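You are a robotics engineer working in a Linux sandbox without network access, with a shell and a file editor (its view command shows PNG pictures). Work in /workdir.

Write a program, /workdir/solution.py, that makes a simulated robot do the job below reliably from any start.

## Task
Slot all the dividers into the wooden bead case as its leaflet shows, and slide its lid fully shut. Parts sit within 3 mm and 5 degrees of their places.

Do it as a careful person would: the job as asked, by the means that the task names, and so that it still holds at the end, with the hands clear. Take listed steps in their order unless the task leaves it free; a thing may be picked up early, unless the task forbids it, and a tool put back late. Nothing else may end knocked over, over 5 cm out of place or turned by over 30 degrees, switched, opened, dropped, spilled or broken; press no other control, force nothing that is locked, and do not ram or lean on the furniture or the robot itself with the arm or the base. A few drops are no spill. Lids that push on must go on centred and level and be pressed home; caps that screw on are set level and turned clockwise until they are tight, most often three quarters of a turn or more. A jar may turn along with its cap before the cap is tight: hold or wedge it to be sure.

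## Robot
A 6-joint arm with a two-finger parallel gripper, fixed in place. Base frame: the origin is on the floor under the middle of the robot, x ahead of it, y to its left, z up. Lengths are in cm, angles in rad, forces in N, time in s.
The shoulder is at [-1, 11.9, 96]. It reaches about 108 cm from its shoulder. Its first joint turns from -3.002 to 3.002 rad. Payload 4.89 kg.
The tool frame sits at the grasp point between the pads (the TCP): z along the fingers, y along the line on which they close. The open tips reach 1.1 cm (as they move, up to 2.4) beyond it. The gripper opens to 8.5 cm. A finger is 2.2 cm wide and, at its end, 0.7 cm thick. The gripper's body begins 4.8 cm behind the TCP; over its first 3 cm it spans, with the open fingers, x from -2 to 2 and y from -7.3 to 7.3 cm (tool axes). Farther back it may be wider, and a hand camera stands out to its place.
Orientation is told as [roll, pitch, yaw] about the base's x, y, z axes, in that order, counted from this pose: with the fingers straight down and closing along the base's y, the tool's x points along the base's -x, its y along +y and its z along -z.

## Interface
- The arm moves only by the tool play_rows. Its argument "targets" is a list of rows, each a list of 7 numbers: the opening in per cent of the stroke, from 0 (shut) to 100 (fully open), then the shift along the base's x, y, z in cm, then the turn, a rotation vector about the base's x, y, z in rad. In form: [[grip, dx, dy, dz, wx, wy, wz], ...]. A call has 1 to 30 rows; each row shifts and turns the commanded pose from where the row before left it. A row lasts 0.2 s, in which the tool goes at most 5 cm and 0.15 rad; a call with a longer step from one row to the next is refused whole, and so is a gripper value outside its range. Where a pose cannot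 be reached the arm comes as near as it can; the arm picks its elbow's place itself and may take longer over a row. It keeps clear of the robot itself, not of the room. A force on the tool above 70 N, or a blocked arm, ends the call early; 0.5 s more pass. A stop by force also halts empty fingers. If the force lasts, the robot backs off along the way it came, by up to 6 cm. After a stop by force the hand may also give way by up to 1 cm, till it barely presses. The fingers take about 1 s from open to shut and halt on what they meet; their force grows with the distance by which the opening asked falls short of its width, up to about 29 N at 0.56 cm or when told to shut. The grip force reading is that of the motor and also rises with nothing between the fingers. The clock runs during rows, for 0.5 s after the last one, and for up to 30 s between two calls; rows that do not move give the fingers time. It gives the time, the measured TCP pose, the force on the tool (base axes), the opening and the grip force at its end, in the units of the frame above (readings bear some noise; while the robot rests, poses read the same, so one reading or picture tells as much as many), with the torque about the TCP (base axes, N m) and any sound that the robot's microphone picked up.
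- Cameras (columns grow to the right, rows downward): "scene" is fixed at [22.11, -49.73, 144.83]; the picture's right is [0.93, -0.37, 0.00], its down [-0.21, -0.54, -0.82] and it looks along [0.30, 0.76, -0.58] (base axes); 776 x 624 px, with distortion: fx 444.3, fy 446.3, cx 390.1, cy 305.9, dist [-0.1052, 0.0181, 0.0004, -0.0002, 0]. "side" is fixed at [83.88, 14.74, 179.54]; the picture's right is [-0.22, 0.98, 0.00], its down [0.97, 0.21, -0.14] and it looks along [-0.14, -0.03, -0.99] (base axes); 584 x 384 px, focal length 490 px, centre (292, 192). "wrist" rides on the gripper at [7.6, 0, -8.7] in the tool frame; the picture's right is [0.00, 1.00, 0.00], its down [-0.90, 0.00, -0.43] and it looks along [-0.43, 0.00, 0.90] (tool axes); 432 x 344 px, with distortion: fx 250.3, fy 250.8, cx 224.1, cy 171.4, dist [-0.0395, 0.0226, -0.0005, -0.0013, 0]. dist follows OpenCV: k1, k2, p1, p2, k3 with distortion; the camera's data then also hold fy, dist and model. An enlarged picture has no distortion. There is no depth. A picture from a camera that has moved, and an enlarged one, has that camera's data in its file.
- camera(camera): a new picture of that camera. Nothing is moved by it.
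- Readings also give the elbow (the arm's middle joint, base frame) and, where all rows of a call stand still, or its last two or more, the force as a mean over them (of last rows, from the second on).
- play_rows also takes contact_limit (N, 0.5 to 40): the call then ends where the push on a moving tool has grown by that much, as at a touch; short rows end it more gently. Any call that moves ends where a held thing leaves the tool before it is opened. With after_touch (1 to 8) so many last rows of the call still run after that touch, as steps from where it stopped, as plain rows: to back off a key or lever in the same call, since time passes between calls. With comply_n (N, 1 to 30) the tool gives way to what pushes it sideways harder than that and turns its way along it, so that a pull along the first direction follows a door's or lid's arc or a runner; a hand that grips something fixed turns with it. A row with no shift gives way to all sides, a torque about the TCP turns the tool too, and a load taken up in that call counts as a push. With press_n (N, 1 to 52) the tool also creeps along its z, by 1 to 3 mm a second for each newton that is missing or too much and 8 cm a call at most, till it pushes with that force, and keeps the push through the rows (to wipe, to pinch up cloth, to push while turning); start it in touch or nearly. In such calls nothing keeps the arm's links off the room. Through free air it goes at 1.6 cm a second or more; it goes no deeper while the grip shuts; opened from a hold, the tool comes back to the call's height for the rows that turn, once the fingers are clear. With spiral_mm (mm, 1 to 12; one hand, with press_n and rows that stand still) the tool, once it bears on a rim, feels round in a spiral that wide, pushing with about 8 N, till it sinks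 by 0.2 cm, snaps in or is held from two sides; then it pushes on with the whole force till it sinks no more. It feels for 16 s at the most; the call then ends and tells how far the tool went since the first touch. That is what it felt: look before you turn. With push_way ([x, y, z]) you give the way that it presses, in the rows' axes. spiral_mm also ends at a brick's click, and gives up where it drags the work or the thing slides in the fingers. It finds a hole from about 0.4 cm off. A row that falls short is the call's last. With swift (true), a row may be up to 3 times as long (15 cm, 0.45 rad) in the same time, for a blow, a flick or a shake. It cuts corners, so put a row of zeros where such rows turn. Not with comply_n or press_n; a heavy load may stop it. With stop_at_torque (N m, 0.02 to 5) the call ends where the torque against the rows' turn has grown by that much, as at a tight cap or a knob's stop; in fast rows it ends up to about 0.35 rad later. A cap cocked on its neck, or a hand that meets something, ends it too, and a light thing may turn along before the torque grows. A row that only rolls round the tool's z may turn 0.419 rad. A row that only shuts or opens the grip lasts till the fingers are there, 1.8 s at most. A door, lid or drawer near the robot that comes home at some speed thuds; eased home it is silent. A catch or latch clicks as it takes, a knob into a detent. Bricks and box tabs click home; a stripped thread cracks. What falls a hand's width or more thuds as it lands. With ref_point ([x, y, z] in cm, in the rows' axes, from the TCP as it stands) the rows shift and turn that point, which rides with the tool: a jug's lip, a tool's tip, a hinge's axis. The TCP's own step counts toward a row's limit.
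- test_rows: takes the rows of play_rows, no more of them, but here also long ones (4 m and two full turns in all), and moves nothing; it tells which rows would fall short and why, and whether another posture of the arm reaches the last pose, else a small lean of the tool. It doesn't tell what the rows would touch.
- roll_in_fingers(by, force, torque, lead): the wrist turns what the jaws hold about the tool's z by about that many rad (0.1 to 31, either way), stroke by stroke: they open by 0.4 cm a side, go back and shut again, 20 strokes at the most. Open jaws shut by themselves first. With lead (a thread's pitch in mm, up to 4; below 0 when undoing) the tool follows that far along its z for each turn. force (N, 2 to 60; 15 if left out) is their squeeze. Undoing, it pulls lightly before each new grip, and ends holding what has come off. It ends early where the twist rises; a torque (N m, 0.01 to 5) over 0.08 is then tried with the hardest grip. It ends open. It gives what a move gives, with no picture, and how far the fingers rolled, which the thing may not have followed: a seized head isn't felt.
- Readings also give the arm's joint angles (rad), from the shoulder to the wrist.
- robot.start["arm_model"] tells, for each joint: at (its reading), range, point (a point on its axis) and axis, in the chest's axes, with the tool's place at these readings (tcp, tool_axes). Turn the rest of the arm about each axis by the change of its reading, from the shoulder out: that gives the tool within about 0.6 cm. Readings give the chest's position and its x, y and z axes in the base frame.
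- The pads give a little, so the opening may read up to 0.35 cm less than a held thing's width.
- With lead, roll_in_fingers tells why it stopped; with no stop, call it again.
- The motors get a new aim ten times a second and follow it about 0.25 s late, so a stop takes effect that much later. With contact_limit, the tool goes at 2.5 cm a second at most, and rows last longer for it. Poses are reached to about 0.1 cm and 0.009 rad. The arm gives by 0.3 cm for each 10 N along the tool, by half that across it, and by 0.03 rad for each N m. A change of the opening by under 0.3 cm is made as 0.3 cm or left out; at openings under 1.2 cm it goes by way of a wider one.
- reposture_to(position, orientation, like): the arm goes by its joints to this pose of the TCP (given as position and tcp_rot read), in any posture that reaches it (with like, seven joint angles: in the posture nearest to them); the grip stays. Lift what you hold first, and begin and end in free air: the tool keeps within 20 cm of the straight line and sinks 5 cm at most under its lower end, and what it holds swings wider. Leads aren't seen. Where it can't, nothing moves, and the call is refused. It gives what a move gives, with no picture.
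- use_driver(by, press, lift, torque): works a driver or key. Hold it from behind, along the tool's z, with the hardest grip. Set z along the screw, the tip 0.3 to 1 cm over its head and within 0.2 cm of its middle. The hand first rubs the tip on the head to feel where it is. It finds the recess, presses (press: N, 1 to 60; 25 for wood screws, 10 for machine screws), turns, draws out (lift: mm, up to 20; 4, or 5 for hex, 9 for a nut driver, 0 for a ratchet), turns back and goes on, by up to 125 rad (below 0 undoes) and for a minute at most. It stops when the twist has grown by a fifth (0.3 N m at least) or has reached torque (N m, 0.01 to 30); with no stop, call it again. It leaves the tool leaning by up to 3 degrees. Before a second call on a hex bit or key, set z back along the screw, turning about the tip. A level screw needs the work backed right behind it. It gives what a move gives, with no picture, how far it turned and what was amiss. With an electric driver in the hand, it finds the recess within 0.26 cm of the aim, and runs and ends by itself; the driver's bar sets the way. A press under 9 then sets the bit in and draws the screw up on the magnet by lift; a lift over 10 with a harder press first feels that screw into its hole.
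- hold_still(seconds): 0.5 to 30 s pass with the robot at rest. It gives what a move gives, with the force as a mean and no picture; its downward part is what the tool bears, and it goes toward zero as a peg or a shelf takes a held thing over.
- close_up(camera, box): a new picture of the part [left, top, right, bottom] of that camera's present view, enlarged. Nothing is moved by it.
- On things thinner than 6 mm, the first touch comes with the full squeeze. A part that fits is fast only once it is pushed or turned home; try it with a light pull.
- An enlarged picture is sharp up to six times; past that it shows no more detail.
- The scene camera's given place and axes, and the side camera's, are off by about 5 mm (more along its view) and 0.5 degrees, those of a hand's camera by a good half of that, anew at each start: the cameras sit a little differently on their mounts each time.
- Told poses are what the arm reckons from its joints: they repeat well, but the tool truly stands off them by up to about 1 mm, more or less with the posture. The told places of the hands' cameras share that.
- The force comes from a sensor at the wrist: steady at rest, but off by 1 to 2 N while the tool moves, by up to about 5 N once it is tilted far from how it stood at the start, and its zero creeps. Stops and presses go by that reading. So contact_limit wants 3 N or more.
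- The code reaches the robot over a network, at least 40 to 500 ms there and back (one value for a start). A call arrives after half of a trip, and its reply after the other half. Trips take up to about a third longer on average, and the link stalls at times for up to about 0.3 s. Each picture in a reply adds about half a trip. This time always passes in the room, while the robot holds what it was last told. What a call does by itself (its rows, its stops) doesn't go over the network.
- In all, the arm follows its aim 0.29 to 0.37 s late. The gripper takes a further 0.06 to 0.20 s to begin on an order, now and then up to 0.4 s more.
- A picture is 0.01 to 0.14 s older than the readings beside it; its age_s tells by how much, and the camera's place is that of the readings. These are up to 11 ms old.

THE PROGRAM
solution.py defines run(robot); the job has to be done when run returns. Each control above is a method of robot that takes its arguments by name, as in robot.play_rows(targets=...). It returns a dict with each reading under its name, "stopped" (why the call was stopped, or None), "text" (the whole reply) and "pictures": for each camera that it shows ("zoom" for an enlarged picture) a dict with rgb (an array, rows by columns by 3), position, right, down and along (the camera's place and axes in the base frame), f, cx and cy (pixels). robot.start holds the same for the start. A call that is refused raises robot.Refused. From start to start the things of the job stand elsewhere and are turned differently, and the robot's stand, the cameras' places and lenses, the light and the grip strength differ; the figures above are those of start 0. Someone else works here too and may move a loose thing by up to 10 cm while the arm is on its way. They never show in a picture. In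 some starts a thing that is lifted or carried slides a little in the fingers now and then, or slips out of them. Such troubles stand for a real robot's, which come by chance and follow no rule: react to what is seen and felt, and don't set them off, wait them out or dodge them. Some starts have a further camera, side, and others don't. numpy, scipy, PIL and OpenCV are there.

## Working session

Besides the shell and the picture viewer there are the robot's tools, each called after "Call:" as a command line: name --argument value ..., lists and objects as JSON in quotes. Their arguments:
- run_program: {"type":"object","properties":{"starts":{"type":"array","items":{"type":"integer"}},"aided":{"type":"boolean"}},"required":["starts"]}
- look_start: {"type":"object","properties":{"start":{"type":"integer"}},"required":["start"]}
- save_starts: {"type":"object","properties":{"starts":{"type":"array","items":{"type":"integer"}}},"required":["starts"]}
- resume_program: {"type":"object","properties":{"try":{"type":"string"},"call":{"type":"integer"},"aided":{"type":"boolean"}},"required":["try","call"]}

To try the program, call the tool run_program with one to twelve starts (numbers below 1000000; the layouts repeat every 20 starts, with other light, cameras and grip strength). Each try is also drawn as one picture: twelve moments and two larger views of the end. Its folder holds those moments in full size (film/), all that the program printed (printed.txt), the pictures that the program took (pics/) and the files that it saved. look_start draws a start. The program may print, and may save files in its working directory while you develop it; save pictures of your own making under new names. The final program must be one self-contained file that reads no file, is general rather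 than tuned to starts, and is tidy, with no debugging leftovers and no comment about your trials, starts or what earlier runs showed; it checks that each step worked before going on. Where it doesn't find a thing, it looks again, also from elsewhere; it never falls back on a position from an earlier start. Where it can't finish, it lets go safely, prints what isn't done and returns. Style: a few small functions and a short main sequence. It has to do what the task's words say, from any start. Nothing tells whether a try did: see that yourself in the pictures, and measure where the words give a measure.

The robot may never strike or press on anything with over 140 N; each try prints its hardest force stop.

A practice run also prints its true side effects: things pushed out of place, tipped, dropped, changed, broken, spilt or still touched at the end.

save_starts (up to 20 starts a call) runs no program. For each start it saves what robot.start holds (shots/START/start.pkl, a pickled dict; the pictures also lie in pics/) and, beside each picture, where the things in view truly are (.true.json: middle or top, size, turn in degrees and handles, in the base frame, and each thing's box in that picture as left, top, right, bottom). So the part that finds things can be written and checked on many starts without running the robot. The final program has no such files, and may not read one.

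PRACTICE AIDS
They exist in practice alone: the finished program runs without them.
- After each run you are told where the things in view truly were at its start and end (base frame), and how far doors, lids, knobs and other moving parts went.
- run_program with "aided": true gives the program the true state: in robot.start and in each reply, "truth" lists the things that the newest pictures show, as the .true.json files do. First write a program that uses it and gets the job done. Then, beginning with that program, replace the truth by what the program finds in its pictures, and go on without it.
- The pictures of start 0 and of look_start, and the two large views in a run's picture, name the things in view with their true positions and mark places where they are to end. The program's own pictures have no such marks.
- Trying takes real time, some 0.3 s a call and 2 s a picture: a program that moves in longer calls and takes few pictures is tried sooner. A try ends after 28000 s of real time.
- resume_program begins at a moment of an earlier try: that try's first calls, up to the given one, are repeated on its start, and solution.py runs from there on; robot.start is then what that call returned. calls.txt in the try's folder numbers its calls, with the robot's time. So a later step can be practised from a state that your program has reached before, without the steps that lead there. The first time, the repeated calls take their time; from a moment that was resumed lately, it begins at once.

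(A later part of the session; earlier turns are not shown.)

```bash
cd /workdir; sed -n 1,430p dev/act.py
```

```text
TIP = 2.38            # shut fingertips below the TCP
FLOOR = 0.4           # top of the case's floor
RACK_FLOOR, COMBS = 0.6, 1.6
SHEET = 0.3
SLOTS = [(LONG, frame(0, y, FLOOR)) for y in (1.9, -1.9)] + \
        [(SHORT, frame(x, 0, FLOOR, np.pi / 2)) for x in (-5.8, 5.8, -2.9, 2.9, 0)]
HANDLE_ON_LID = frame(0, -4.0, SHEET)
SHUT = -4.3           # y of the shut lid's handle in the case
GRIP = {LONG: frame(1.45, 0, -3.0), SHORT: frame(0.4, 0, -3.0), HANDLE: frame(0, 0, -TIP - 0.3)}
AJAR = 15
STROKE = 8.52
CLEAR = 10.5          # height of the TCP at which a divider passes over the case
REACH = 90.7          # from the first joint, with the fingers straight down at the table


class Trouble(Exception):
    """A step didn't work out."""


def angles(pose):
    return Rotation.from_matrix(pose[:3, :3]).as_euler('xyz')[::-1]


def raised(pose, height):
    return frame(z=height) @ pose


def distance(pose, other):
    return np.linalg.norm((pose - other)[:3, 3])


def outward(pose):
    """The level offset of a pose from the arm's first joint."""
    return np.array([pose[0, 3] - 6, pose[1, 3], 0])


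def radius(pose):
    return np.linalg.norm(outward(pose))


def turned_like(pose, way):
    """The same place, turned by half a turn if that brings its x nearer to this direction."""
    return pose if pose[:3, 0] @ way >= 0 else pose @ frame(yaw=np.pi)


class Arm:
    """The robot. A pose of the hand has z up and x away from the camera when the fingers point down."""

    def __init__(self, robot):
        self.robot, self.reading = robot, robot.start
        self.aim = self.hand
        self.opening = AJAR
        self.mount, self.white = np.eye(4), None

    @property
    def hand(self):
        return frame(*self.reading['position'], *self.reading['tcp_rot'][::-1])

    @property
    def holds(self):
        return self.opening == 0 and self.reading['finger_gap'] > 0.15

    def rows(self, goal, step):
        start, end = (np.r_[pose[:3, 3], angles(pose)] for pose in (self.aim, goal))
        azimuth = [np.arctan2(at[1] - 12, at[0] - 6) for at in (start, end)]
        start[3], end[3] = (a + wrap(at[3] - a) for a, at in zip(azimuth, (start, end)))
        count = int(max(np.linalg.norm((end - start)[:3]) / step, np.linalg.norm((end - start)[3:]) / min(0.13, step / 10))) + 1
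        poses = [frame(*at) for at in np.linspace(start, end, count + 1)]
        self.aim = goal
        return [[self.opening, *(b[:3, 3] - a[:3, 3]).tolist(), *Rotation.from_matrix(b[:3, :3] @ a[:3, :3].T).as_rotvec().tolist()]
                for a, b in zip(poses, poses[1:])]

    def move(self, *goals, step=3.5, **options):
        """Go through the goals in straight lines; tells whether nothing stopped the arm."""
        rows = [row for goal in goals for row in self.rows(goal, step)]
        rows = [row for row in rows if np.any(np.abs(row[1:]) > 1e-6)] or rows[:1]
        for first in range(0, len(rows), 30):
            self.reading = self.robot.play_rows(targets=rows[first:first + 30], **options)
            if self.reading['stopped'] or 'out of reach' in self.reading['text']:
                self.aim = self.hand
                return False
        return True

    def go(self, *goals, **options):
        if not self.move(*goals, **options):
            raise Trouble(self.reading['stopped'] or 'out of reach')

    def settle(self, goal, **options):
        """Go to the goal and take out what the arm misses it by."""
        self.go(goal, **options)
        for _ in range(4):
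            shift = goal[:3, 3] - self.hand[:3, 3]
            turn = wrap(angles(goal) - angles(self.hand))
            shift[:2] *= np.hypot(*shift[:2]) > 0.06
            shift[2] *= abs(shift[2]) > 0.07
            turn *= abs(turn) > 0.0055
            if not (shift.any() or turn.any()):
                return
            self.go(frame(*(self.aim[:3, 3] + 0.6 * shift), *(angles(self.aim) + 0.6 * turn)))

    def fingers(self, opening):
        self.opening = opening
        self.reading = self.robot.play_rows(targets=[[opening, 0, 0, 0, 0, 0, 0]])
        return self.reading['finger_gap']

    def picture(self):
        return self.robot.camera(camera='wrist')['pictures']['wrist']

    def look(self):
        return View(self.picture(), self.hand, self.white, self.mount)


class Bench:
    """What is known of the table and of the things on it."""

    def __init__(self, arm):
        self.arm = arm
        self.z = self.case = self.front_divider = self.handle = None
        self.rack = np.eye(4)
        self.back = np.inf                       # x of the leaflet's foot
        self.room = np.eye(4)                    # pose of the case at which there is room for the lid
        self.standing = {LONG: [], SHORT: []}    # poses of the dividers in the rack
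        self.seated = []                         # filled slots
        self.misses, self.dice = 0, np.random.default_rng(0)
        self.loose = False                       # the divider that is being fitted has left the rack
        self.held = None                         # pose in the hand of a thing that is held as it should be

    def dividers(self):
        return [(shape, pose) for shape, poses in self.standing.items() for pose in poses] + \
               [(shape, self.case @ slot) for shape, slot in self.seated]

    def heights(self, points):
        """The level of the table, the case, the rack or a known divider at these points."""
        tops = [within(points, self.case, 9.9, 6.6) * np.where(within(points, self.case, 8.8, 5.8), FLOOR, CASE.size[2]),
                within(points, self.rack, 5.1, 10.6) * np.where(within(points, self.rack, 3.2, 10.6), RACK_FLOOR, COMBS)]
        tops += [within(points, pose, shape.size[0] / 2, 0.2) * (pose[2, 3] + shape.size[2] - self.z) for shape, pose in self.dividers()]
        return self.z + np.max(tops, axis=0)

    def above(self, at, height, yaw=0.):
        return frame(at[0], at[1], self.z + height, yaw)

    def facing(self, pose):
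        """The same place, with the hand's camera on the side away from the leaflet."""
        nearest = min(self.leaflet - pose[:3, 3], key=np.linalg.norm, default=outward(pose)) * (1, 1, 0)
        return turned_like(pose, nearest / (np.linalg.norm(nearest) + 0.1) + 0.5 * outward(pose) / radius(pose))

    def look_from(self, pose):
        self.travel(frame(*outward(pose) * min(0, (REACH - 6) / radius(pose) - 1)) @ pose)
        return self.arm.look()

    def travel(self, goal):
        """Go up, across in front of the leaflet and down to the goal. The hand doesn't turn among the tall things to the
        right of the case."""
        here = self.arm.aim
        top = max(min(here[2, 3], goal[2, 3]), self.z + CLEAR)
        path = [frame(*pose[:2, 3], top, yaw_of(pose)) for pose in (here, goal)]
        turns = abs(wrap(yaw_of(here) - yaw_of(goal))) > 0.4
        if turns or abs(here[1, 3] - goal[1, 3]) > 12:
            low = turns and top < self.z + 20
            pivot = here[0, 3], max(here[1, 3], self.case[1, 3]) if low else here[1, 3]
            route = (here[:2, 3], here), (pivot, here), (pivot, goal), (goal[:2, 3], goal)
            path[1:1] = [frame(min(x, self.back - 15), y, top, yaw_of(pose)) for (x, y), pose in route]
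        self.arm.go(*path, goal)

    def survey(self):
        """Look over the table from three places, and map it."""
        arm, shots = self.arm, []
        arm.go(raised(arm.aim, max(0, 100 - arm.aim[2, 3])))
        for y in sorted((-20, 5, 30), reverse=bool(arm.aim[1, 3] > 5)):
            arm.go(frame(48, y, 113, pitch=-0.3))
            shots.append((arm.picture(), arm.hand))
        if arm.white is None:
            arm.white = table_colour(np.vstack([picture['rgb'] for picture, _ in shots]))
        self.views = [View(*shot, arm.white, arm.mount) for shot in shots]
        if self.z is None:
            self.z = min(np.arange(60, 90, 0.5), key=self.mismatch) - 1.5
        points, table = self.chart(0)
        inside = np.cumsum(opened(table['table'] > 0.5, 5), axis=0) > 0
        self.front = ~inside
        self.wall = inside & (closed(opened(inside & (table['white'] > 0.5), 3), 25))
        self.leaflet = points[self.wall]
        self.back = self.leaflet[:, 0].min(initial=np.inf)

    def mismatch(self, z):
        plans = [view.plan(grid((75, 0), z, 50, 1)) for view in self.views]
        pairs = [(a['table'] > 0, b['table'] > 0, a['seen'] * b['seen'] > 0) for a, b in zip(plans, plans[1:] + plans[:1])]
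        return sum(np.sum((a ^ b) & both) for a, b, both in pairs) / (1 + sum(np.sum((a | b) & both) for a, b, both in pairs))

    def chart(self, height):
        points = grid((75, 0), self.z + height, 55, 0.5)
        plans = [view.plan(points) for view in self.views]
        count = np.maximum(sum(plan['seen'] for plan in plans), 1)
        return points, {name: sum(plan[name] for plan in plans) / count for name in plans[0]}


def opened(mask, size):
    return cv2.morphologyEx(mask.astype(np.uint8), cv2.MORPH_OPEN, np.ones((size, size))) > 0


def closed(mask, size):
    return cv2.morphologyEx(mask.astype(np.uint8), cv2.MORPH_CLOSE, np.ones((size, size))) > 0


def within(points, pose, half_x, half_y):
    local = carry(inv(pose), points)
    return block(half_x, half_y)(local[..., 0], local[..., 1])


LEVEL = (2, 2, 0, 0.1, 0, 0)
HALF_TURN = np.radians(np.arange(0, 180, 4))


def is_case(found):
    return found.share > 0.55 and min(found.counts[:2]) >= 12


def case_candidates(points, plan):
    filling = np.maximum(plan['wood'], np.maximum(plan['teal'], plan['orange']))
    layers = [(plan['wood'] - plan['table'], block(9.6, 6.3, (7.6, 4.3))), (filling - plan['table'], block(8, 5)),
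              (plan['table'], block(13, 9.7, (11.4, 8.1)))]
    return [raised(pose, -2) for score, pose in search(points, layers, HALF_TURN, 17)[:3] if score > 1.5]


def calibrate(bench):
    """Find the case, feel the height of its floor, and learn from it how the camera sits on the hand."""
    arm, bench.z = bench.arm, None
    bench.survey()
    for pose in case_candidates(*bench.chart(2)):
        found = fit([bench.look_from(bench.above(pose[:2, 3], 25))], CASE, pose, (2, 2, 2, 0.1, 0, 0), (3, 2, 1, 0.4))
        if found.share > 0.4:
            break
    else:
        raise Trouble('the case is not in sight')
    centre = found.pose[:3, 3]
    arm.opening = 0
    arm.go(frame(*centre[:2], centre[2] + 8))
    if arm.move(frame(*centre[:2], centre[2] + 1.5), step=0.15, contact_limit=3):
        raise Trouble("the case's floor wasn't felt")
    bench.z = arm.hand[2, 3] - TIP - FLOOR
    arm.opening = AJAR
    views = []
    for height, yaw, ahead in ((12, 0, -2), (17, 1.2, 1), (25, 0, 0), (17, -1.2, 1)):
        arm.go(*[bench.above(centre, 8)][:not views], bench.above(centre, height, yaw) @ frame(ahead))
        views.append(arm.look())
    start = bench.above(centre, 0, yaw_of(found.pose))
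    best = min((fit(views, CASE, start @ frame(yaw=flip), LEVEL, (1.5, 1, 0.6, 0.3, 0.2), (0.4,) * 3 + (0.008,) * 3)
                for flip in (0, np.pi)), key=lambda found: found.error)
    if not is_case(best) or abs(bench.z - centre[2]) > 1.5:
        raise Trouble('the views of the case disagree')
    bench.case, arm.mount = best.pose, best.mount


def track_case(bench, view):
    """Renew the case's pose from a view; tells whether it was near where it had been."""
    found = fit([view], CASE, bench.case, LEVEL, (1, 0.5, 0.2))
    if is_case(found):
        bench.case = found.pose
    return is_case(found)


def find_case(bench):
    """Look for the case about where it was, from higher up each time."""
    for height, ahead in ((22, 0), (30, -4), (34, -10)):
        view = bench.look_from(bench.above(bench.case[:2, 3] + (ahead, 0), height))
        if track_case(bench, view):
            return
        points = grid(bench.case[:2, 3], bench.z + 2, 30, 0.5)
        for pose in case_candidates(points, view.plan(points)):
            found = fit([view], CASE, turned_like(pose, bench.case[:3, 0]), LEVEL, (2, 1, 0.5, 0.2))
            if is_case(found):
                bench.case = found.pose
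                return
    raise Trouble('the case is not in sight')


def find_rack(bench, shape):
    bench.survey()
    points, plan = bench.chart(2)
    colour = plan[shape.material] * ~within(points, bench.case, 12, 9) * ~bench.wall
    bench.front_divider = raised(search(points, [(colour, block(7, 7)), (colour, block(3, 3))], [0], 7)[0][1], -2)


def upright_dividers(bench, view, shape):
    """Rough poses of the dividers of this kind that the view shows in the rack, the nearest first."""
    length = shape.size[0] / 2
    points = grid(bench.front_divider[:2, 3], bench.z + RACK_FLOOR + shape.size[2], 24, 0.15)
    colour = view.plan(points)['faint ' + shape.material] * ~within(points, bench.case, 10.4, 7.1)
    layers = [(colour, block(length, 0.16)), (-0.5 * colour, block(length + 1, 1.5, (length + 0.2, 1.1)))]
    poses = []
    for score, pose in search(points, layers, np.radians(np.arange(0, 180, 2)), length + 2):
        if score > 0.35 and all(abs(pose[:3, 0] @ other[:3, 0]) > 0.98 and not within(pose[:3, 3], other, length, 2) for other in poses):
            poses.append(raised(pose, -shape.size[2]))
    return sorted(poses, key=radius)


def sight_rack(bench, shape):
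    """Look at the rack from straight over the nearest divider of this kind. The farthest of all marks the rack's end."""
    for _ in range(4):
        if bench.front_divider is None:
            find_rack(bench, shape)
        view = bench.look_from(raised(bench.front_divider @ frame(2), 25))
        poses = upright_dividers(bench, view, shape)
        if not poses:
            bench.front_divider = None
            continue
        offset = inv(bench.front_divider) @ poses[0]
        bench.front_divider = bench.facing(poses[0])
        if abs(offset[0, 3]) < 1.5 and abs(offset[1, 3]) < 7 and abs(offset[1, 0]) < 0.2:
            bench.standing = {kind: poses if kind is shape else upright_dividers(bench, view, kind) for kind in (LONG, SHORT)}
            last = max(sum(bench.standing.values(), []), key=radius)
            bench.rack = min((last @ frame(y=y, z=-RACK_FLOOR) for y in (-9, 9)), key=radius)
            return
    bench.standing[shape], bench.loose = [], True
    raise Trouble(f'no {shape.name} is in the rack')


def ajar(shape):
    return (shape.size[1] + 1) / STROKE * 100


def grasp(arm, shape, pose):
    """Come down on a thing and shut the fingers; gives its pose in the hand."""
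    goal = pose @ inv(GRIP[shape])
    arm.move(goal, step=0.5, contact_limit=4)
    if arm.hand[2, 3] > goal[2, 3] + 0.7 or abs(arm.fingers(0) - shape.size[1]) > 0.45 * shape.size[1]:
        arm.fingers(ajar(shape))
        raise Trouble(f'the fingers missed the {shape.name}')
    return frame(*(inv(arm.hand) @ pose)[:3, 3] * (1, 0, 1))


def take_divider(bench, shape):
    """Take the nearest divider of this kind. Draw the rack closer by it if the farthest is out of reach."""
    arm = bench.arm
    sight_rack(bench, shape)
    pose, farthest = bench.facing(bench.standing[shape][0]), bench.standing[shape][-1]
    arm.opening = AJAR
    bench.travel(raised(pose @ inv(GRIP[shape]), 4.2))
    found = fit([arm.look()], shape, pose, LEVEL, (1.2, 0.6, 0.3, 0.15))
    if found.share < 0.6 or found.counts[0] < 15:
        raise Trouble(f'the {shape.name} has moved')
    arm.go(raised(found.pose @ inv(GRIP[shape]), 3))
    held = grasp(arm, shape, found.pose)
    bench.standing[shape].pop(0)
    bench.loose = True
    beyond = radius(farthest) - REACH
    if beyond > 0.3:
        drag = frame(*arm.aim[:3, 1] * np.clip(-beyond * radius(farthest) / (arm.aim[:3, 1] @ outward(farthest)), -4, 4))
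        arm.go(drag @ arm.aim, step=0.5, contact_limit=8)
        bench.rack = drag @ bench.rack
        bench.standing = {kind: [drag @ pose for pose in poses] for kind, poses in bench.standing.items()}
    arm.go(raised(arm.aim, 2), step=0.5)
    return held


def find_loose(bench, shape):
    """Look for a divider that lies about: under the hand, then all over the table. Gives the pose of its middle and the views."""
    arm = bench.arm
    view = bench.look_from(bench.above((min(arm.aim[0, 3], bench.back - 4), arm.aim[1, 3]), 25))
    if not track_case(bench, view):
        bench.survey()
    known = [pose for kind, pose in bench.dividers() if kind is shape]

    def sighted(views, points):
        colour = np.mean([view.sample(view.evidence(shape, known), points).clip(0) for view in views], axis=0)
        colour *= points[..., 0] < bench.back + 10 * (points[..., 1] > bench.leaflet[:, 1].max(initial=-99))
        score, pose = search(points, [(colour, block(shape.size[0] / 2, width)) for width in (0.3, 1.4)], HALF_TURN, 10)[0]
        return bench.facing(pose) if score > 0.4 else None

    rough = sighted([view], grid(view.hand[:2, 3], bench.z + 1.5, 30, 0.3))
    if rough is None:
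        bench.survey()
        rough = sighted(bench.views, grid((75, 0), bench.z + 1.5, 55, 0.4))
    if rough is None:
        bench.loose = False
        raise Trouble(f'a {shape.name} is lost')
    views = look_around(bench, rough)
    return bench.facing(locate(views, shape, known, rough, bench.z)), views


def look_around(bench, pose):
    """Views of a thing from both of its sides and from above."""
    places = [bench.above(pose[:2, 3], 21, yaw_of(pose)) @ frame(2, side) for side in (-10, 10, 0)]
    return [bench.look_from(frame(min(0, bench.back - 3 - place[0, 3])) @ place) for place in places]


Pinch = namedtuple('Pinch', 'cost hand opening sink')


def pinches(bench, shape, pose):
    """Ways to pinch a loose divider from above that are clear of the case and the other dividers. The nearer to its middle
    and the deeper, the better."""
    yaw, pitch, roll = angles(pose)
    half, end = shape.size[2] / 2, shape.size[0] / 2 - 0.45
    across, up = (half * abs(f(roll)) + 0.15 * abs(g(roll)) for f, g in ((np.sin, np.cos), (np.cos, np.sin)))
    opening = 2 * across + 1
    footprint = np.mgrid[-1.2:1.21:0.2, -1:1.01:0.05, -TIP:-TIP:1j].reshape(3, -1).T * (1, opening / 2 + 0.8, 1)
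    found = []
    for x, spare in product(np.arange(-end, end + 0.1, 0.5), (0.6, 1.4) if abs(roll) < 0.6 else (0,)):
        hand = frame(*pose[:3, 3], yaw, pitch * (abs(pitch) > 0.06)) @ frame(x, 0, TIP - up + spare)
        tips = carry(hand, footprint)
        room = np.maximum(tips[:, 2], bench.z) - bench.heights(tips)
        if room.min() > -0.45 and radius(hand) < REACH + 1:
            sink = 0.3 if spare else 1.3 if room.min() < 0.9 else 0.6
            found.append(Pinch(abs(x) + spare, hand, opening / STROKE * 100, sink))
    return found


def nudge(bench, shape, pose):
    """Put the fingertips on a divider that can't be pinched, and draw it to where it can."""
    arm = bench.arm
    level = frame(*pose[:3, 3], yaw_of(pose))
    tip = np.mgrid[-1.2:1.21:0.2, -0.9:0.91:0.15, :1].reshape(3, -1).T
    spots = [level @ frame(x, y) for y in (0, -0.4, 0.4, -0.8, 0.8) for x in (0, -1.5, 1.5, -3, 3)]
    spot = min(spots, key=lambda spot: max(bench.heights(carry(spot, tip)).max(), pose[2, 3] + 0.2))
    shifts = [frame(*level[:3, :3] @ way) for way in ((3.5, 0, 0), (-3.5, 0, 0), (0, 2, 0), (0, -2, 0))]

    def cost(shift):
        blocked = any(bench.heights(carry(frame(*shift[:3, 3] * part) @ spot, tip)).max() > pose[2, 3] + 0.5 for part in (0.5, 1))
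        return 20 * blocked + min((pinch.cost for pinch in pinches(bench, shape, shift @ pose)), default=12) + 8 * bench.dice.random()

    shift = min(shifts, key=cost)
    arm.opening = 0
    bench.travel(raised(spot, TIP + 4))
    arm.move(bench.above(spot[:2, 3], TIP, yaw_of(spot)), step=0.2, contact_limit=3)
    arm.move(shift @ raised(arm.aim, -0.1), step=0.3, contact_limit=10)


def free_spot(bench, shape, near, least_radius=0):
```

```bash
cd /workdir; sed -n 431,831p dev/act.py
```

```text
    """A place for a divider on the freest part of the table about near."""
    points, plan = bench.chart(0)
    free = (plan['table'] > 0.5) & ~within(points, bench.case, 10, 7)
    reach = np.hypot(points[..., 0] - 6, points[..., 1])
    allowed = (reach >= least_radius) & (reach < REACH - 4) & (points[..., 0] < bench.back - 4)
    free &= points[..., 0] < bench.back - 2
    far = np.linalg.norm(points - near[:3, 3], axis=-1)
    layers = [(3 * free, block(shape.size[0] / 2 + 1.5, 3.5)), (free - 0.02 * far, block(12, 7)), (9 * allowed, block(0.1, 0.1))]
    return bench.facing(search(points, layers, HALF_TURN[::3], 14)[0][1])


def set_down(bench, place):
    """Lower what the fingers hold onto the table there, and let go. A divider is leaned over so that it comes to lie flat."""
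    arm = bench.arm
    roll = 0.6 * (arm.reading['finger_gap'] < 0.6)
    bench.travel(bench.above(place[:2, 3], 9, yaw_of(place)) @ frame(roll=roll))
    arm.move(raised(arm.aim, -8), step=0.3, contact_limit=3)
    arm.go(raised(arm.aim, roll))
    arm.fingers((arm.reading['finger_gap'] + 1.2) / STROKE * 100)
    arm.go(arm.aim @ frame(z=4), step=1)


def stand_up(bench, shape, side):
    """Turn a divider that is held by its edges into one held by its faces: with the fingers pointing slightly upward and
    loosened, it tips over onto the lower pad. The edge on that side of the hand becomes its top."""
    arm = bench.arm
    place = free_spot(bench, shape, arm.aim, 66)
    place = bench.above(place[:2, 3], 26, np.arctan2(*outward(place)[1::-1]) - side * np.pi / 2)
    arm.go(bench.above(arm.aim[:2, 3], 22, yaw_of(arm.aim)), place, place @ frame(roll=side * 1.75))
    arm.fingers(38)
    arm.fingers(0)
    arm.go(place)


def pick_up(bench, shape):
    """Pick up a loose divider; gives its pose in the hand. If it can't be held upright, it is laid where that is easier."""
    arm = bench.arm
    pose, views = find_loose(bench, shape)
    ways = pinches(bench, shape, pose)
    if not ways or bench.misses % 3 == 2:
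        bench.misses += bool(ways)
        nudge(bench, shape, pose)
        raise Trouble(f'the {shape.name} lies out of grasp')
    pinch = min(ways, key=lambda pinch: pinch.cost + 8 * bench.dice.random() * (bench.misses > 0))
    bench.misses += 1
    arm.opening = pinch.opening
    bench.travel(raised(pinch.hand, max(2, bench.z + TIP + 4.7 - pinch.hand[2, 3])))
    arm.move(raised(pinch.hand, -pinch.sink), step=0.2, contact_limit=3)
    gap = arm.fingers(0) if arm.hand[2, 3] < pinch.hand[2, 3] + 0.7 else 0
    held = inv(arm.hand) @ pose
    if not (0.15 < gap < 0.45 or 1.5 < gap < 2.95):
        arm.fingers(pinch.opening)
        raise Trouble(f'the fingers missed the {shape.name}')
    arm.go(raised(arm.aim, 2), step=0.5)
    bench.misses = 0
    if gap > 2.7 and abs(held[0, 3]) < 0.6 and abs(held[1, 2]) > 0.97:
        upper, lower = (notch_contrast(views, shape, pose, heights) for heights in ((0.5, 1), (-0.5, -1)))
        stand_up(bench, shape, np.sign(held[1, 2] * (upper - lower + 1e-9)) * (1 if shape is LONG else -1))
        held = frame(held[0, 3], 0, -0.5)
    if arm.holds and arm.reading['finger_gap'] < 0.45 and abs(held[0, 3]) < 1.6:
        return frame(held[0, 3], 0, held[2, 3] - shape.size[2] / 2)
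    if arm.holds:
        set_down(bench, free_spot(bench, shape, bench.case) @ frame(-held[0, 3]))
    raise Trouble(f"the {shape.name} isn't held upright")


def in_hand(arm, view, shape, held):
    """The held thing's pose in the hand, as the view shows it: first where its colour ends, then by its outline."""
    if not arm.holds:
        raise Trouble(f'the {shape.name} has slipped out of the fingers')
    shifts = np.arange(-2.5, 2.5, 0.05)
    line = carry(view.hand @ held, np.outer(shifts - shape.size[0] / 2, (1, 0, 0)))
    colour = np.log(view.colours(view.pixels(line)) + 5) @ shape.tint
    rough = view.hand @ held @ frame(shifts[np.argmax(np.cumsum(0.8 * np.median(colour[-15:]) - colour))])
    return inv(view.hand) @ fit([view], shape, rough, (0.5, 0.1, 0, 0.01, 0, 0), (0.3, 0.15)).pose


def line_up(bench, shape, held, place):
    """Bring the held divider to a pose in the case's frame, by what the camera shows of both."""
    arm = bench.arm
    for _ in range(4):
        view = arm.look()
        held = in_hand(arm, view, shape, held)
        if not track_case(bench, view):
            raise Trouble('the case has moved')
        goal = bench.case @ place @ inv(held)
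        if distance(goal, view.hand) < 0.5:
            arm.settle(goal, step=1)
            return held
        arm.go(goal, step=1, contact_limit=6)
    raise Trouble(f"the {shape.name} doesn't come to rest over its place")


def true_up(arm, shape, rest, held, askew=False):
    """Press the held thing level on the case's rim, and so feel how deep it hangs in the fingers. If it has slid or was
    taken askew, take it anew there. Gives its pose in the hand."""
    for _ in range(3):
        arm.go(raised(rest @ inv(held), 2.6))
        if arm.move(raised(arm.aim, -4.6), step=0.4, contact_limit=12):
            raise Trouble(f'the {shape.name} has slipped out of the fingers')
        pose = arm.hand @ held
        felt = inv(arm.hand) @ frame(*pose[:2, 3], rest[2, 3], yaw_of(pose), 0, angles(pose)[2])
        seen = in_hand(arm, arm.look(), shape, felt)
        if not askew and distance(seen, held) < 0.35 and distance(seen, GRIP[shape]) < 0.6:
            arm.go(raised(arm.aim, 1), step=1)
            return seen
        pose = arm.hand @ seen
        arm.fingers(ajar(shape))
        held, askew = grasp(arm, shape, frame(*pose[:3, 3], yaw_of(pose))), False
    raise Trouble(f'the {shape.name} keeps sliding in the fingers')


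def check_notches(bench, shape, held):
    """The long dividers go in with their notches up, the short ones with their notches down."""
    view = bench.arm.look()
    near = shape._replace(notches=[x for x in shape.notches if -7 < x + held[0, 3] < -1])
    if (notch_contrast([view], near, view.hand @ in_hand(bench.arm, view, shape, held), [shape.size[2] - 0.1]) > 0.2) != (shape is LONG):
        bench.held = None
        raise Trouble(f'the {shape.name} is upside down')


def slot_in(bench, shape, slot):
    """A long divider goes down between the walls askew, where it has play, and is straightened on top of its slots."""
    arm = bench.arm
    slot = inv(bench.case) @ bench.facing(bench.case @ slot)
    bench.travel(raised(bench.case @ slot @ inv(GRIP[shape]), 7))
    if not track_case(bench, arm.look()):
        find_case(bench)
        raise Trouble('the case has moved')
    corners = [frame(side * 9.45, 6.3, CASE.size[2], -side * np.pi / 4) @ frame(y=-0.39 * shape.size[0]) for side in (1, -1)]
    rest = max((bench.facing(bench.case @ pose) for pose in corners), key=lambda pose: pose[:3, 0] @ (bench.case @ slot)[:3, 0])
    held = bench.held = true_up(arm, shape, rest, bench.held)
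    check_notches(bench, shape, held)
    side = np.sign((inv(bench.case @ slot) @ arm.aim)[1, 0])

    def at(height, skew=0.):
        return raised(slot, height - FLOOR) @ frame(yaw=side * skew)

    def hand_at(*where):
        return bench.case @ at(*where) @ inv(held)

    skew = 0.25 * (shape is LONG)
    arm.go(hand_at(5.2, skew))
    held = line_up(bench, shape, held, at(4.8, skew))
    if shape is LONG:
        arm.go(hand_at(3.7, skew), hand_at(3.7, 0.14), step=0.25, contact_limit=4)
        arm.move(raised(arm.aim, -0.9), step=0.1, contact_limit=3.5)
        height = (inv(bench.case) @ arm.hand @ held)[2, 3]
        arm.go(hand_at(height), step=0.25)
        held = line_up(bench, shape, held, at(height))
    arm.move(raised(arm.aim, (hand_at(-0.2) - arm.hand)[2, 3]), step=0.2, contact_limit=6)
    short = (arm.hand - hand_at(FLOOR))[2, 3]
    if short > 0.6:
        raise Trouble(f'the {shape.name} stopped {short:.1f} cm above the floor')
    arm.fingers(AJAR)
    arm.go(raised(arm.aim, 3.5), step=1)


def press_home(bench, shape, slot):
    """Press on the slot's divider with a fingertip; tells how far its top stands above its place."""
    arm = bench.arm
    top = bench.facing(bench.case @ slot) @ frame(0.7 * (shape is LONG), 0.35, shape.size[2] + TIP)
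    arm.opening = 0
    arm.go(frame(*top[:2, 3], arm.aim[2, 3], yaw_of(top)))
    arm.fingers(0)
    arm.move(raised(top, -0.5), step=0.2, contact_limit=6)
    proud = arm.hand[2, 3] - top[2, 3]
    arm.go(raised(arm.aim, 1))
    arm.opening = AJAR
    return proud


def fill_slot(bench, shape, slot):
    arm = bench.arm
    if arm.holds and bench.held is None:
        set_down(bench, free_spot(bench, shape, bench.case))
    if not arm.holds:
        bench.held = None
        bench.held = pick_up(bench, shape) if bench.loose else take_divider(bench, shape)
    slot_in(bench, shape, slot)
    if abs(press_home(bench, shape, slot)) > 0.25:
        raise Trouble(f"the {shape.name} isn't seated")
    bench.seated.append((shape, slot))
    bench.loose = False


def sight_handle(bench, rough):
    """The pose of the lid's handle, if it is near this place. The lid lies on the side where the table looks hazy."""
    view = bench.look_from(bench.above(rough[:2, 3], 24))
    points = grid(rough[:2, 3], bench.z + 1.5, 24, 0.3)
    plan = view.plan(points)
    near = np.linalg.norm(points[..., :2] - rough[:2, 3], axis=-1) < 14
    layers = [(plan['wood'] * near, block(2.3, 0.6)), (-2 * plan['wood'], block(4.2, 2.4, (3.4, 1.6)))]
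    score, pose = search(points, layers, HALF_TURN, 5)[0]
    if score < 0.5:
        return None

    def sheet(pose):
        return plan['haze'][within(points, pose @ frame(y=6), 8.8, 3.5)].mean() + 0.04 * pose[:3, 0] @ rough[:3, 0]

    pose = max((pose, pose @ frame(yaw=np.pi)), key=sheet)
    views = look_around(bench, bench.facing(pose))
    middle = turned_like(locate(views, HANDLE, [], pose, bench.z), pose[:3, 0])
    pose = frame(*middle[:3, 3], *angles(middle)[:2]) @ frame(z=-0.6 * HANDLE.size[2])
    found = fit(views, HANDLE, pose, (0.5, 0.5, 0.5, 0.1, 0.1, 0.2), (0.5, 0.3, 0.2, 0.15))
    if found.pose[2, 3] < bench.z + 0.6:
        found = fit(views, HANDLE, bench.above(found.pose[:2, 3], SHEET, yaw_of(found.pose)), LEVEL, (0.3, 0.15))
    return found.pose if found.share > 0.5 else None


def lid_candidates(bench):
    """Places where the lid's handle may be: where it was last, then where the table shows a hazy sheet with a wooden bar."""
    if bench.handle is not None:
        yield bench.handle
    bench.survey()
    points, plan = bench.chart(1)
    sheet = (0, 4.0)
    layers = [(plan['wood'], block(2.3, 0.6)), (plan['table'], block(5, 3.6, (3.6, 2.2))),
              (plan['haze'], block(8.8, 5.7, at=sheet)), (-plan['haze'], block(12, 8.9, (10, 6.9), sheet))]
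    yield from (pose for score, pose in search(points, layers, np.radians(np.arange(0, 360, 5)), 18)[:3] if score > 1.3)
    yield bench.case


def find_handle(bench):
    for rough in lid_candidates(bench):
        bench.handle = sight_handle(bench, rough)
        if bench.handle is not None:
            return bench.handle
    raise Trouble('the lid is not in sight')


def drag_case(bench, goal):
    """Slide the case over the table by its middle divider."""
    arm = bench.arm
    find_case(bench)
    middle = bench.facing(bench.case @ SLOTS[-1][1])
    arm.opening = AJAR
    bench.travel(raised(middle @ inv(GRIP[SHORT]), 3))
    grasp(arm, SHORT, middle)
    held = inv(arm.aim) @ bench.case
    arm.move(goal @ inv(held), step=0.5, contact_limit=12)
    bench.case = bench.above((arm.aim @ held)[:2, 3], 0, yaw_of(arm.aim @ held))
    arm.fingers(AJAR)
    arm.go(raised(arm.aim, 3.5), step=1)
    press_home(bench, *SLOTS[-1])


def make_room(bench):
    """If the lid couldn't be held in front of the case, move the case as little as is needed."""
    arm, lid = bench.arm, bench.handle @ inv(HANDLE_ON_LID)
    bench.survey()
    points, plan = bench.chart(0)
    taken = ~(plan['table'] > 0.1) & ~within(points, bench.case, 14, 11)
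    tall = points[bench.wall | opened(taken & ~bench.front & ~within(points, bench.rack, 12, 15) & ~within(points, lid, 12, 9), 5)]
    low = points[bench.wall | opened(taken, 3) | within(points, lid, 9.4, 6.3)]

    def moved(move):
        return frame(*(bench.case[:3, 3] + (*move[:2], 0)), yaw_of(bench.case) + move[2])

    def fits(move, margin):
        goal = moved(move)
        if radius(goal @ frame(y=-16.5)) > REACH - 2 or within(tall, goal @ frame(y=-12.7), 9.4 + margin, 6.3 + margin).any():
            return False
        return not move.any() or not (within(low, goal, 11.4, 8.1).any() or
                                      any(within(low, moved(move * part), 10.4, 7.1).any() for part in (0.25, 0.5, 0.75)))

    moves = sorted(np.mgrid[-16:8.1:2, -12:12.1:2, -2:2.1:0.25].reshape(3, -1).T, key=lambda move: np.linalg.norm(move * (1, 1, 10)))
    move = next((move for margin in (2.6, 1.2) for move in moves if fits(move, margin)), None)
    if move is None:
        raise Trouble('there is no room for the lid in front of the case')
    bench.room = moved(move)
    if move.any():
        drag_case(bench, bench.room)


def take_handle(bench, handle):
    """Grasp the lid's handle; gives its pose in the hand."""
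    bench.arm.opening = 34
    bench.travel(handle @ inv(GRIP[HANDLE]) @ frame(z=2.5))
    return grasp(bench.arm, HANDLE, handle)


def enter_lid(bench):
    """Carry the lid to the case's low wall, and start it in the grooves with its leading edge dipped onto that wall."""
    arm = bench.arm

    def strain(flip):
        poses = [pose @ flip for pose in (bench.handle, bench.case, bench.case @ frame(y=-16))]
        return max(abs(wrap(yaw_of(pose) - np.arctan2(*outward(pose)[1::-1]))) for pose in poses)

    flip = min((np.eye(4), frame(yaw=np.pi)), key=strain)

    def handle_at(depth, height, dip=0., skew=0.):
        """The handle's pose with the lid's leading edge that far past the case's front and over the low wall."""
        return bench.case @ frame(0, depth - 6.6, LEDGE + height, roll=-dip) @ frame(y=-6.3, yaw=skew) @ HANDLE_ON_LID @ flip

    held = take_handle(bench, bench.handle @ flip)
    home = arm.aim
    try:
        arm.go(raised(home, 2), step=0.5)
        bench.travel(handle_at(10.5, 11) @ inv(held))
        found = fit([arm.look()], CASE, bench.case, LEVEL, (0.5, 0.2))
        if min(found.counts[:2]) < 8 or distance(found.pose, bench.case) > 0.4:
            raise Trouble('the case has moved')
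        held = true_up(arm, HANDLE, handle_at(11.5, CASE.size[2] - LEDGE, skew=0.25), held, bench.handle[2, 3] > bench.z + 0.6)
        arm.go(raised(arm.aim, 1), handle_at(0.5, 2.8, 0.03) @ inv(held))
        arm.settle(handle_at(0.5, 0.5, 0.03) @ inv(held), step=1, contact_limit=5)
        way = (0.5, -0.08, 0.03), (2, -0.05, 0.03), (3, 0.03), (6, 0.03)
        if not arm.move(*(handle_at(*at) @ inv(held) for at in way), step=0.2, contact_limit=5):
            if arm.holds:
                arm.move(handle_at(-1, 0.1) @ inv(held), step=0.5, contact_limit=8)
            raise Trouble("the lid doesn't go into its grooves")
        arm.fingers(ajar(HANDLE))
        arm.go(raised(arm.aim, 4), step=1)
    except Trouble:
        if arm.holds:
            set_down(bench, home)
        raise
    finally:
        bench.handle = bench.above(arm.hand[:2, 3], 0, yaw_of(arm.hand)) @ flip


def push_lid(bench):
    """Push the lid by its handle with one finger, a little farther than it can go: the case then slides along.
    A lid that sits askew in its grooves is straightened first."""
    arm = bench.arm
    handle = bench.facing(bench.above(bench.handle[:2, 3], LEDGE + SHEET + 0.1, yaw_of(bench.handle)))
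    local = inv(bench.case) @ handle

    def hand_at(y):
        return turned_like(bench.case @ frame(0, y, local[2, 3]), handle[:3, 0]) @ inv(GRIP[HANDLE])

    if abs(local[1, 0]) > 0.03:
        take_handle(bench, handle)
        arm.move(hand_at(local[1, 3] - 0.5), hand_at(max(local[1, 3], SHUT - 6)), step=0.2, contact_limit=8)
        arm.fingers(ajar(HANDLE))
    else:
        arm.opening = ajar(HANDLE)
        bench.travel(raised(hand_at(local[1, 3]), 2))
        arm.go(hand_at(local[1, 3]), step=0.5, contact_limit=4)
    arm.move(hand_at(SHUT + 0.9), step=0.4, contact_limit=8)
    arm.go(frame(*-0.5 * bench.case[:3, 1]) @ arm.aim)
    bench.handle = bench.above(arm.aim[:2, 3], 0, yaw_of(bench.case))
    arm.go(raised(arm.aim, 4), step=1)


def shut_lid(bench):
    """Look where the lid is and take it a step on, until it is seen to be shut."""
    for _ in range(6):
        let_go(bench)
        find_case(bench)
        local = inv(bench.case) @ find_handle(bench)
        x, y, z = local[:3, 3]
        in_grooves = abs(x) < 1.5 and -17 < y < SHUT + 0.5 and 2.9 < z < 4 and min(local[0, 0], local[2, 2]) > 0.985
        if in_grooves and y > SHUT - 0.2:
            return
        if in_grooves:
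            push_lid(bench)
        elif z < 0.6 and distance(bench.case @ frame(y=-16), bench.room @ frame(y=-16)) > 2:
            make_room(bench)
        else:
            enter_lid(bench)
    raise Trouble("the lid isn't shut")


def let_go(bench):
    if bench.arm.holds:
        set_down(bench, free_spot(bench, LONG, bench.case))


def back_off(bench):
    """Rise clear of the things on the table, with the fingers pointing down."""
    arm = bench.arm
    arm.aim = arm.hand
    height = arm.aim[2, 3] if bench.z is None else max(arm.aim[2, 3], bench.z + CLEAR)
    arm.move(frame(*arm.aim[:2, 3], height, yaw_of(arm.aim)), step=1)


def persist(bench, tries, step, *arguments):
    """Try a step until it has worked."""
    for left in reversed(range(tries)):
        try:
            return step(bench, *arguments)
        except (Trouble, bench.arm.robot.Refused):
            back_off(bench)
            if not left:
                raise


def run(robot):
    bench = Bench(Arm(robot))
    try:
        persist(bench, 3, calibrate)
        for shape, slot in SLOTS:
            persist(bench, 14, fill_slot, shape, slot)
        persist(bench, 8, shut_lid)
    except (Trouble, robot.Refused) as trouble:
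        print(f"Not done: {len(SLOTS) - len(bench.seated)} dividers aren't in, and the lid isn't shut ({trouble}).")
        with suppress(Trouble, robot.Refused):
            let_go(bench)
            back_off(bench)
```

```bash
cd /workdir; cat dev/log.py dev/inj.py dev/inj_lid.py dev/edlib.py dev/sum.sh dev/c.sh dev/pic.py dev/off.py
```

```text
# ---- development instrumentation ----
import functools, traceback, pickle
_LOG = open('log.txt', 'w'); _print = print; _NOTES = []; _S = dict(drop=0, n=0, stray=0); _INJECT = {}
_rng = np.random.default_rng()
def print(*a):
    if str(a[0]).startswith('Not done'): _S['end'] = a[0]
    _print(*a, file=_LOG, flush=True)
class _Spy:
    def __init__(s, r): s.r = r; s.start = r.start; s.Refused = r.Refused; s.n = 0; s.last = r.start; s.truth = []; _S['spy'] = s
    def __getattr__(s, name):
        def call(**kw):
            s.n += 1
            skip = _S.pop('skip', 0)
            if name == 'play_rows' and _S['drop'] and not skip:
                j = min(_S['drop'], len(kw['targets'])); _S['drop'] = 0
                rows = [list(r) for r in kw['targets'][:j]]
                for r in rows[-3:]: r[0] = _S.get('open', 12)
                s.r.play_rows(targets=rows); s.n += 1
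                r = dict(s.r.play_rows(targets=[[0, 0, 0, 0, 0, 0, 0]])); r['stopped'] = f'INJECTED in row {j}: the held thing left the tool'
            else: r = getattr(s.r, name)(**kw)
            if 'position' in r:
                s.last = r
                extra = [l for l in r['text'].split('\n') if not l.startswith(('t:', 'position', 'tcp_rot', 'ft_', 'wrist_t', 'finger_', 'grasp_', 'joint', 'elbow', 'chest', 'mean force', 'stopped in row'))]
                print(f"  {s.n} t{r['t']} n{len(kw.get('targets', []))}", r['position'], r['tcp_rot'], 'F', r['ft_force'], 'gap', r['finger_gap'], (r['stopped'] or '')[:50], *extra)
            else:
                msg = ''; s.truth = r.get('truth', [])
                for t in s.truth:
                    k = t['name']
                    if k in ('long divider', 'short divider', 'sliding lid'):
                        h = frame(*s.last['position'], *s.last['tcp_rot'][::-1]); loc = carry(inv(h), t['centre'])
                        if np.linalg.norm(loc) < 7 and s.last['finger_gap'] < 1.5 and (abs(loc[1]) < 0.7 or 'lid' in k): msg += f" HELD {k} {loc.round(2).tolist()} yaw {t['yaw']} tilt {t['tilt']}"
                    if k == 'wooden bead case': msg += f" CASE {t['centre'][:2]} {t['yaw']} {t['tilt']}"
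                print(f'  {s.n} {name}', msg)
            return r
        return call
def _p(T): return f'{T[:3,3].round(2).tolist()} {np.degrees(angles(T)).round(1).tolist()}'
_fit = fit
def fit(views, shape, pose, slack, *a, **k):
    f = _fit(views, shape, pose, slack, *a, **k)
    d = inv(pose) @ f.pose
    print(f'    fit {shape.name} {_p(f.pose)} d {_p(d)} share {f.share:.2f} n {f.counts.astype(int).tolist()} err {f.error:.3f}' + (f' mount {_p(f.mount)}' if len(views) > 2 else ''))
    return f
_search = search
def search(*a, **k):
    r = _search(*a, **k); print('    search', [(round(float(s), 2), p[:2, 3].round(1).tolist(), round(np.degrees(yaw_of(p)))) for s, p in r[:3]]); return r
_locate = locate
def locate(views, shape, known, rough, table):
    r = _locate(views, shape, known, rough, table); _S['stray'] += 1
    ts = [t for t in _S['spy'].truth if shape.name in t['name']]
    t = min(ts, key=lambda t: np.linalg.norm(np.array(t['centre']) - r[:3, 3]), default=None)
    print('LOCATE', _S['stray'], shape.name, _p(r), 'TRUE', t and (t['centre'], t['yaw'], t['tilt']))
    pickle.dump(dict(views=[vars(v) for v in views], shape=shape.name, known=known, rough=rough, table=table, pose=r, truth=_S['spy'].truth, case=_S['bench'].case, dividers=[(s.name, p) for s, p in _S['bench'].dividers()]), open(f"stray{_S['stray']:02d}.pkl", 'wb'))
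    return r
_nc = notch_contrast
def notch_contrast(views, shape, pose, heights):
    r = _nc(views, shape, pose, heights); print('NOTCH', shape.name, heights, round(r, 2)); return r
def _trace(name):
    f = globals()[name]
    def g(*a, **k):
        if isinstance(a[0], Bench): _S['bench'] = a[0]
        print('>', name, *[x.name for x in a if hasattr(x, 'tint')])
        try: r = f(*a, **k)
        except Trouble as e:
            if not hasattr(e, 'told'): e.told = 1; print('! TROUBLE in', name, e); _NOTES.append(str(e)[:60])
            raise
        if isinstance(r, np.ndarray) and r.shape == (4, 4): print('<', name, _p(r))
        if name == 'find_handle': print('HANDLE', _p(inv(a[0].case) @ r))
        if isinstance(r, float): print('<', name, round(r, 2))
        if name in _INJECT and _rng.random() < _INJECT[name]:
            _S['drop'] = int(_rng.integers(4, 17)); _S['open'] = 26 if name == 'take_handle' else 12
            if name == 'take_handle': _INJECT[name] *= 0.7; _S['skip'] = 1
        return r
    globals()[name] = g
for _n in ('true_up sight_rack fill_slot press_home find_handle calibrate find_case find_rack take_divider slot_in shut_lid take_handle enter_lid push_lid make_room stand_up set_down drag_case sight_handle nudge pick_up find_loose').split():
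    if _n in globals(): _trace(_n)
_run = run
def run(robot):
    try: _run(_Spy(robot))
    except Trouble as e: _print('ENDED', e); print('ENDED', e)
    except Exception: print(traceback.format_exc()); _print(traceback.format_exc()[-300:])
    else: _print(_S.get('end', 'FINISHED')); print(_S.get('end', 'FINISHED'))
    _print(len(_NOTES), 'troubles')
_INJECT['take_divider'] = 1.0
_INJECT['take_handle'] = 1.0
import re
class Src:
    def __init__(s,p): s.p=p; s.s=open(p).read()
    def rep(s,a,b):
        assert s.s.count(a)==1,(s.s.count(a),a)
        s.s=s.s.replace(a,b)
    def fn(s,name,new):
        i=s.s.index('\ndef '+name+'(')+1
        m=re.search(r'\n\n\n(?=\S)',s.s[i:])
        j=i+m.start() if m else len(s.s.rstrip('\n'))
        s.s=s.s[:i]+new.strip('\n')+s.s[j:] if new.strip() else s.s[:i]+s.s[j+3:]
    def save(s): open(s.p,'w').write(s.s)
#!/bin/bash
for d in "$@"; do echo "== $d"; grep -E "^(LOCATE|NOTCH|! TROUBLE|> (stand_up|set_down|nudge|take_divider|take_handle|drag_case)|HANDLE|ENDED|FINISHED|Trace|Not)" $d/log.txt | sed -E 's/ ?(long|short) divider//g; s/! TROUBLE in/!/; s/NOTCH \(0.5, 1\)/U/; s/NOTCH \(-0.5, -1\)/L/; s/NOTCH \[[0-9.]*\]/top/; s/; the comm.*//; s/the held thing left the tool/LEFT/' | awk '/^LOCATE|take_divider|take_handle/{printf "\n"} {printf "%s | ", $0}' | cut -c1-${W:-260}; echo; done
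#!/bin/bash
sed -E 's/ T \[[^]]*\]//; s/stopped in row ([0-9]+): the force on the tool.*/STOP\1/; s/ t[0-9.]+ n/ n/; s/ CASE \[[^]]*\] [-0-9.]+ [0-9]+//; s/(long|short) divider/\1/; s/, /,/g; s/\] \[0.0,0.0,0.0\]/]/' | cut -c1-${W:-170}
import sys,glob
def pic(run,call):
    cams=[int(l.split()[0]) for l in open(run+'/calls.txt') if l.split()[-1]=='camera']
    fs=sorted((f for f in glob.glob(run+'/pics/*_wrist.png') if not f.split('/')[-1].startswith('000')),key=lambda f:int(f.split('/')[-1].split('_')[0]))
    return fs[cams.index(call)] if len(fs)==len(cams) else (len(fs),len(cams))
if __name__=='__main__':
    print(*[pic('runs/'+a.split(':')[0],int(a.split(':')[1])) for a in sys.argv[1:]])
import re,json,glob,numpy as np
from PIL import Image
def code(edit=None):
    src=open('dev/vis.py').read()+open('dev/act.py').read()
    if edit: src=edit(src)
    g={}; exec(src,g); return g
def shots(run,g):
    """yield dict(call, view maker, context, next lines)"""
    lines=open(run+'/log.txt').read().split('\n')
    fs=sorted((f for f in glob.glob(run+'/pics/*_wrist.png') if not f.split('/')[-1].startswith('000')),key=lambda f:int(f.split('/')[-1].split('_')[0]))
    def pic(f):
        d=json.load(open(f[:-3]+'json')); d['rgb']=np.array(Image.open(f).convert('RGB'))
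        d.setdefault('f',d.get('fx')); return d
    white=g['table_colour'](np.vstack([pic(f)['rgb'] for f in fs[:3]]))
    ms=[(float(re.search(r'err ([0-9.]+)',l)[1]),eval('('+l.split('mount ')[1].replace('] [','],[')+')')) for l in lines if ' mount ' in l and 'fit case' in l]
    m=min(ms)[1]; mount=g['frame'](*m[0],*np.radians(m[1]))
    k=0; ctx=None
    for i,l in enumerate(lines):
        if l.startswith('> '): ctx=l[2:]
        r=re.match(r'  \d+ t[0-9.]+ n\d+ (\[[^]]*\]) (\[[^]]*\])',l)
        if r: hand=g['frame'](*eval(r[1]),*eval(r[2])[::-1])
        r=re.match(r'  (\d+) camera',l)
        if r:
            f=fs[k]; k+=1
            yield dict(call=int(r[1]),line=l,next=lines[i+1:i+3],ctx=ctx,hand=hand,file=f,view=(lambda f=f,hand=hand,G=g:G['View'](pic(f),hand,white,mount)))
```

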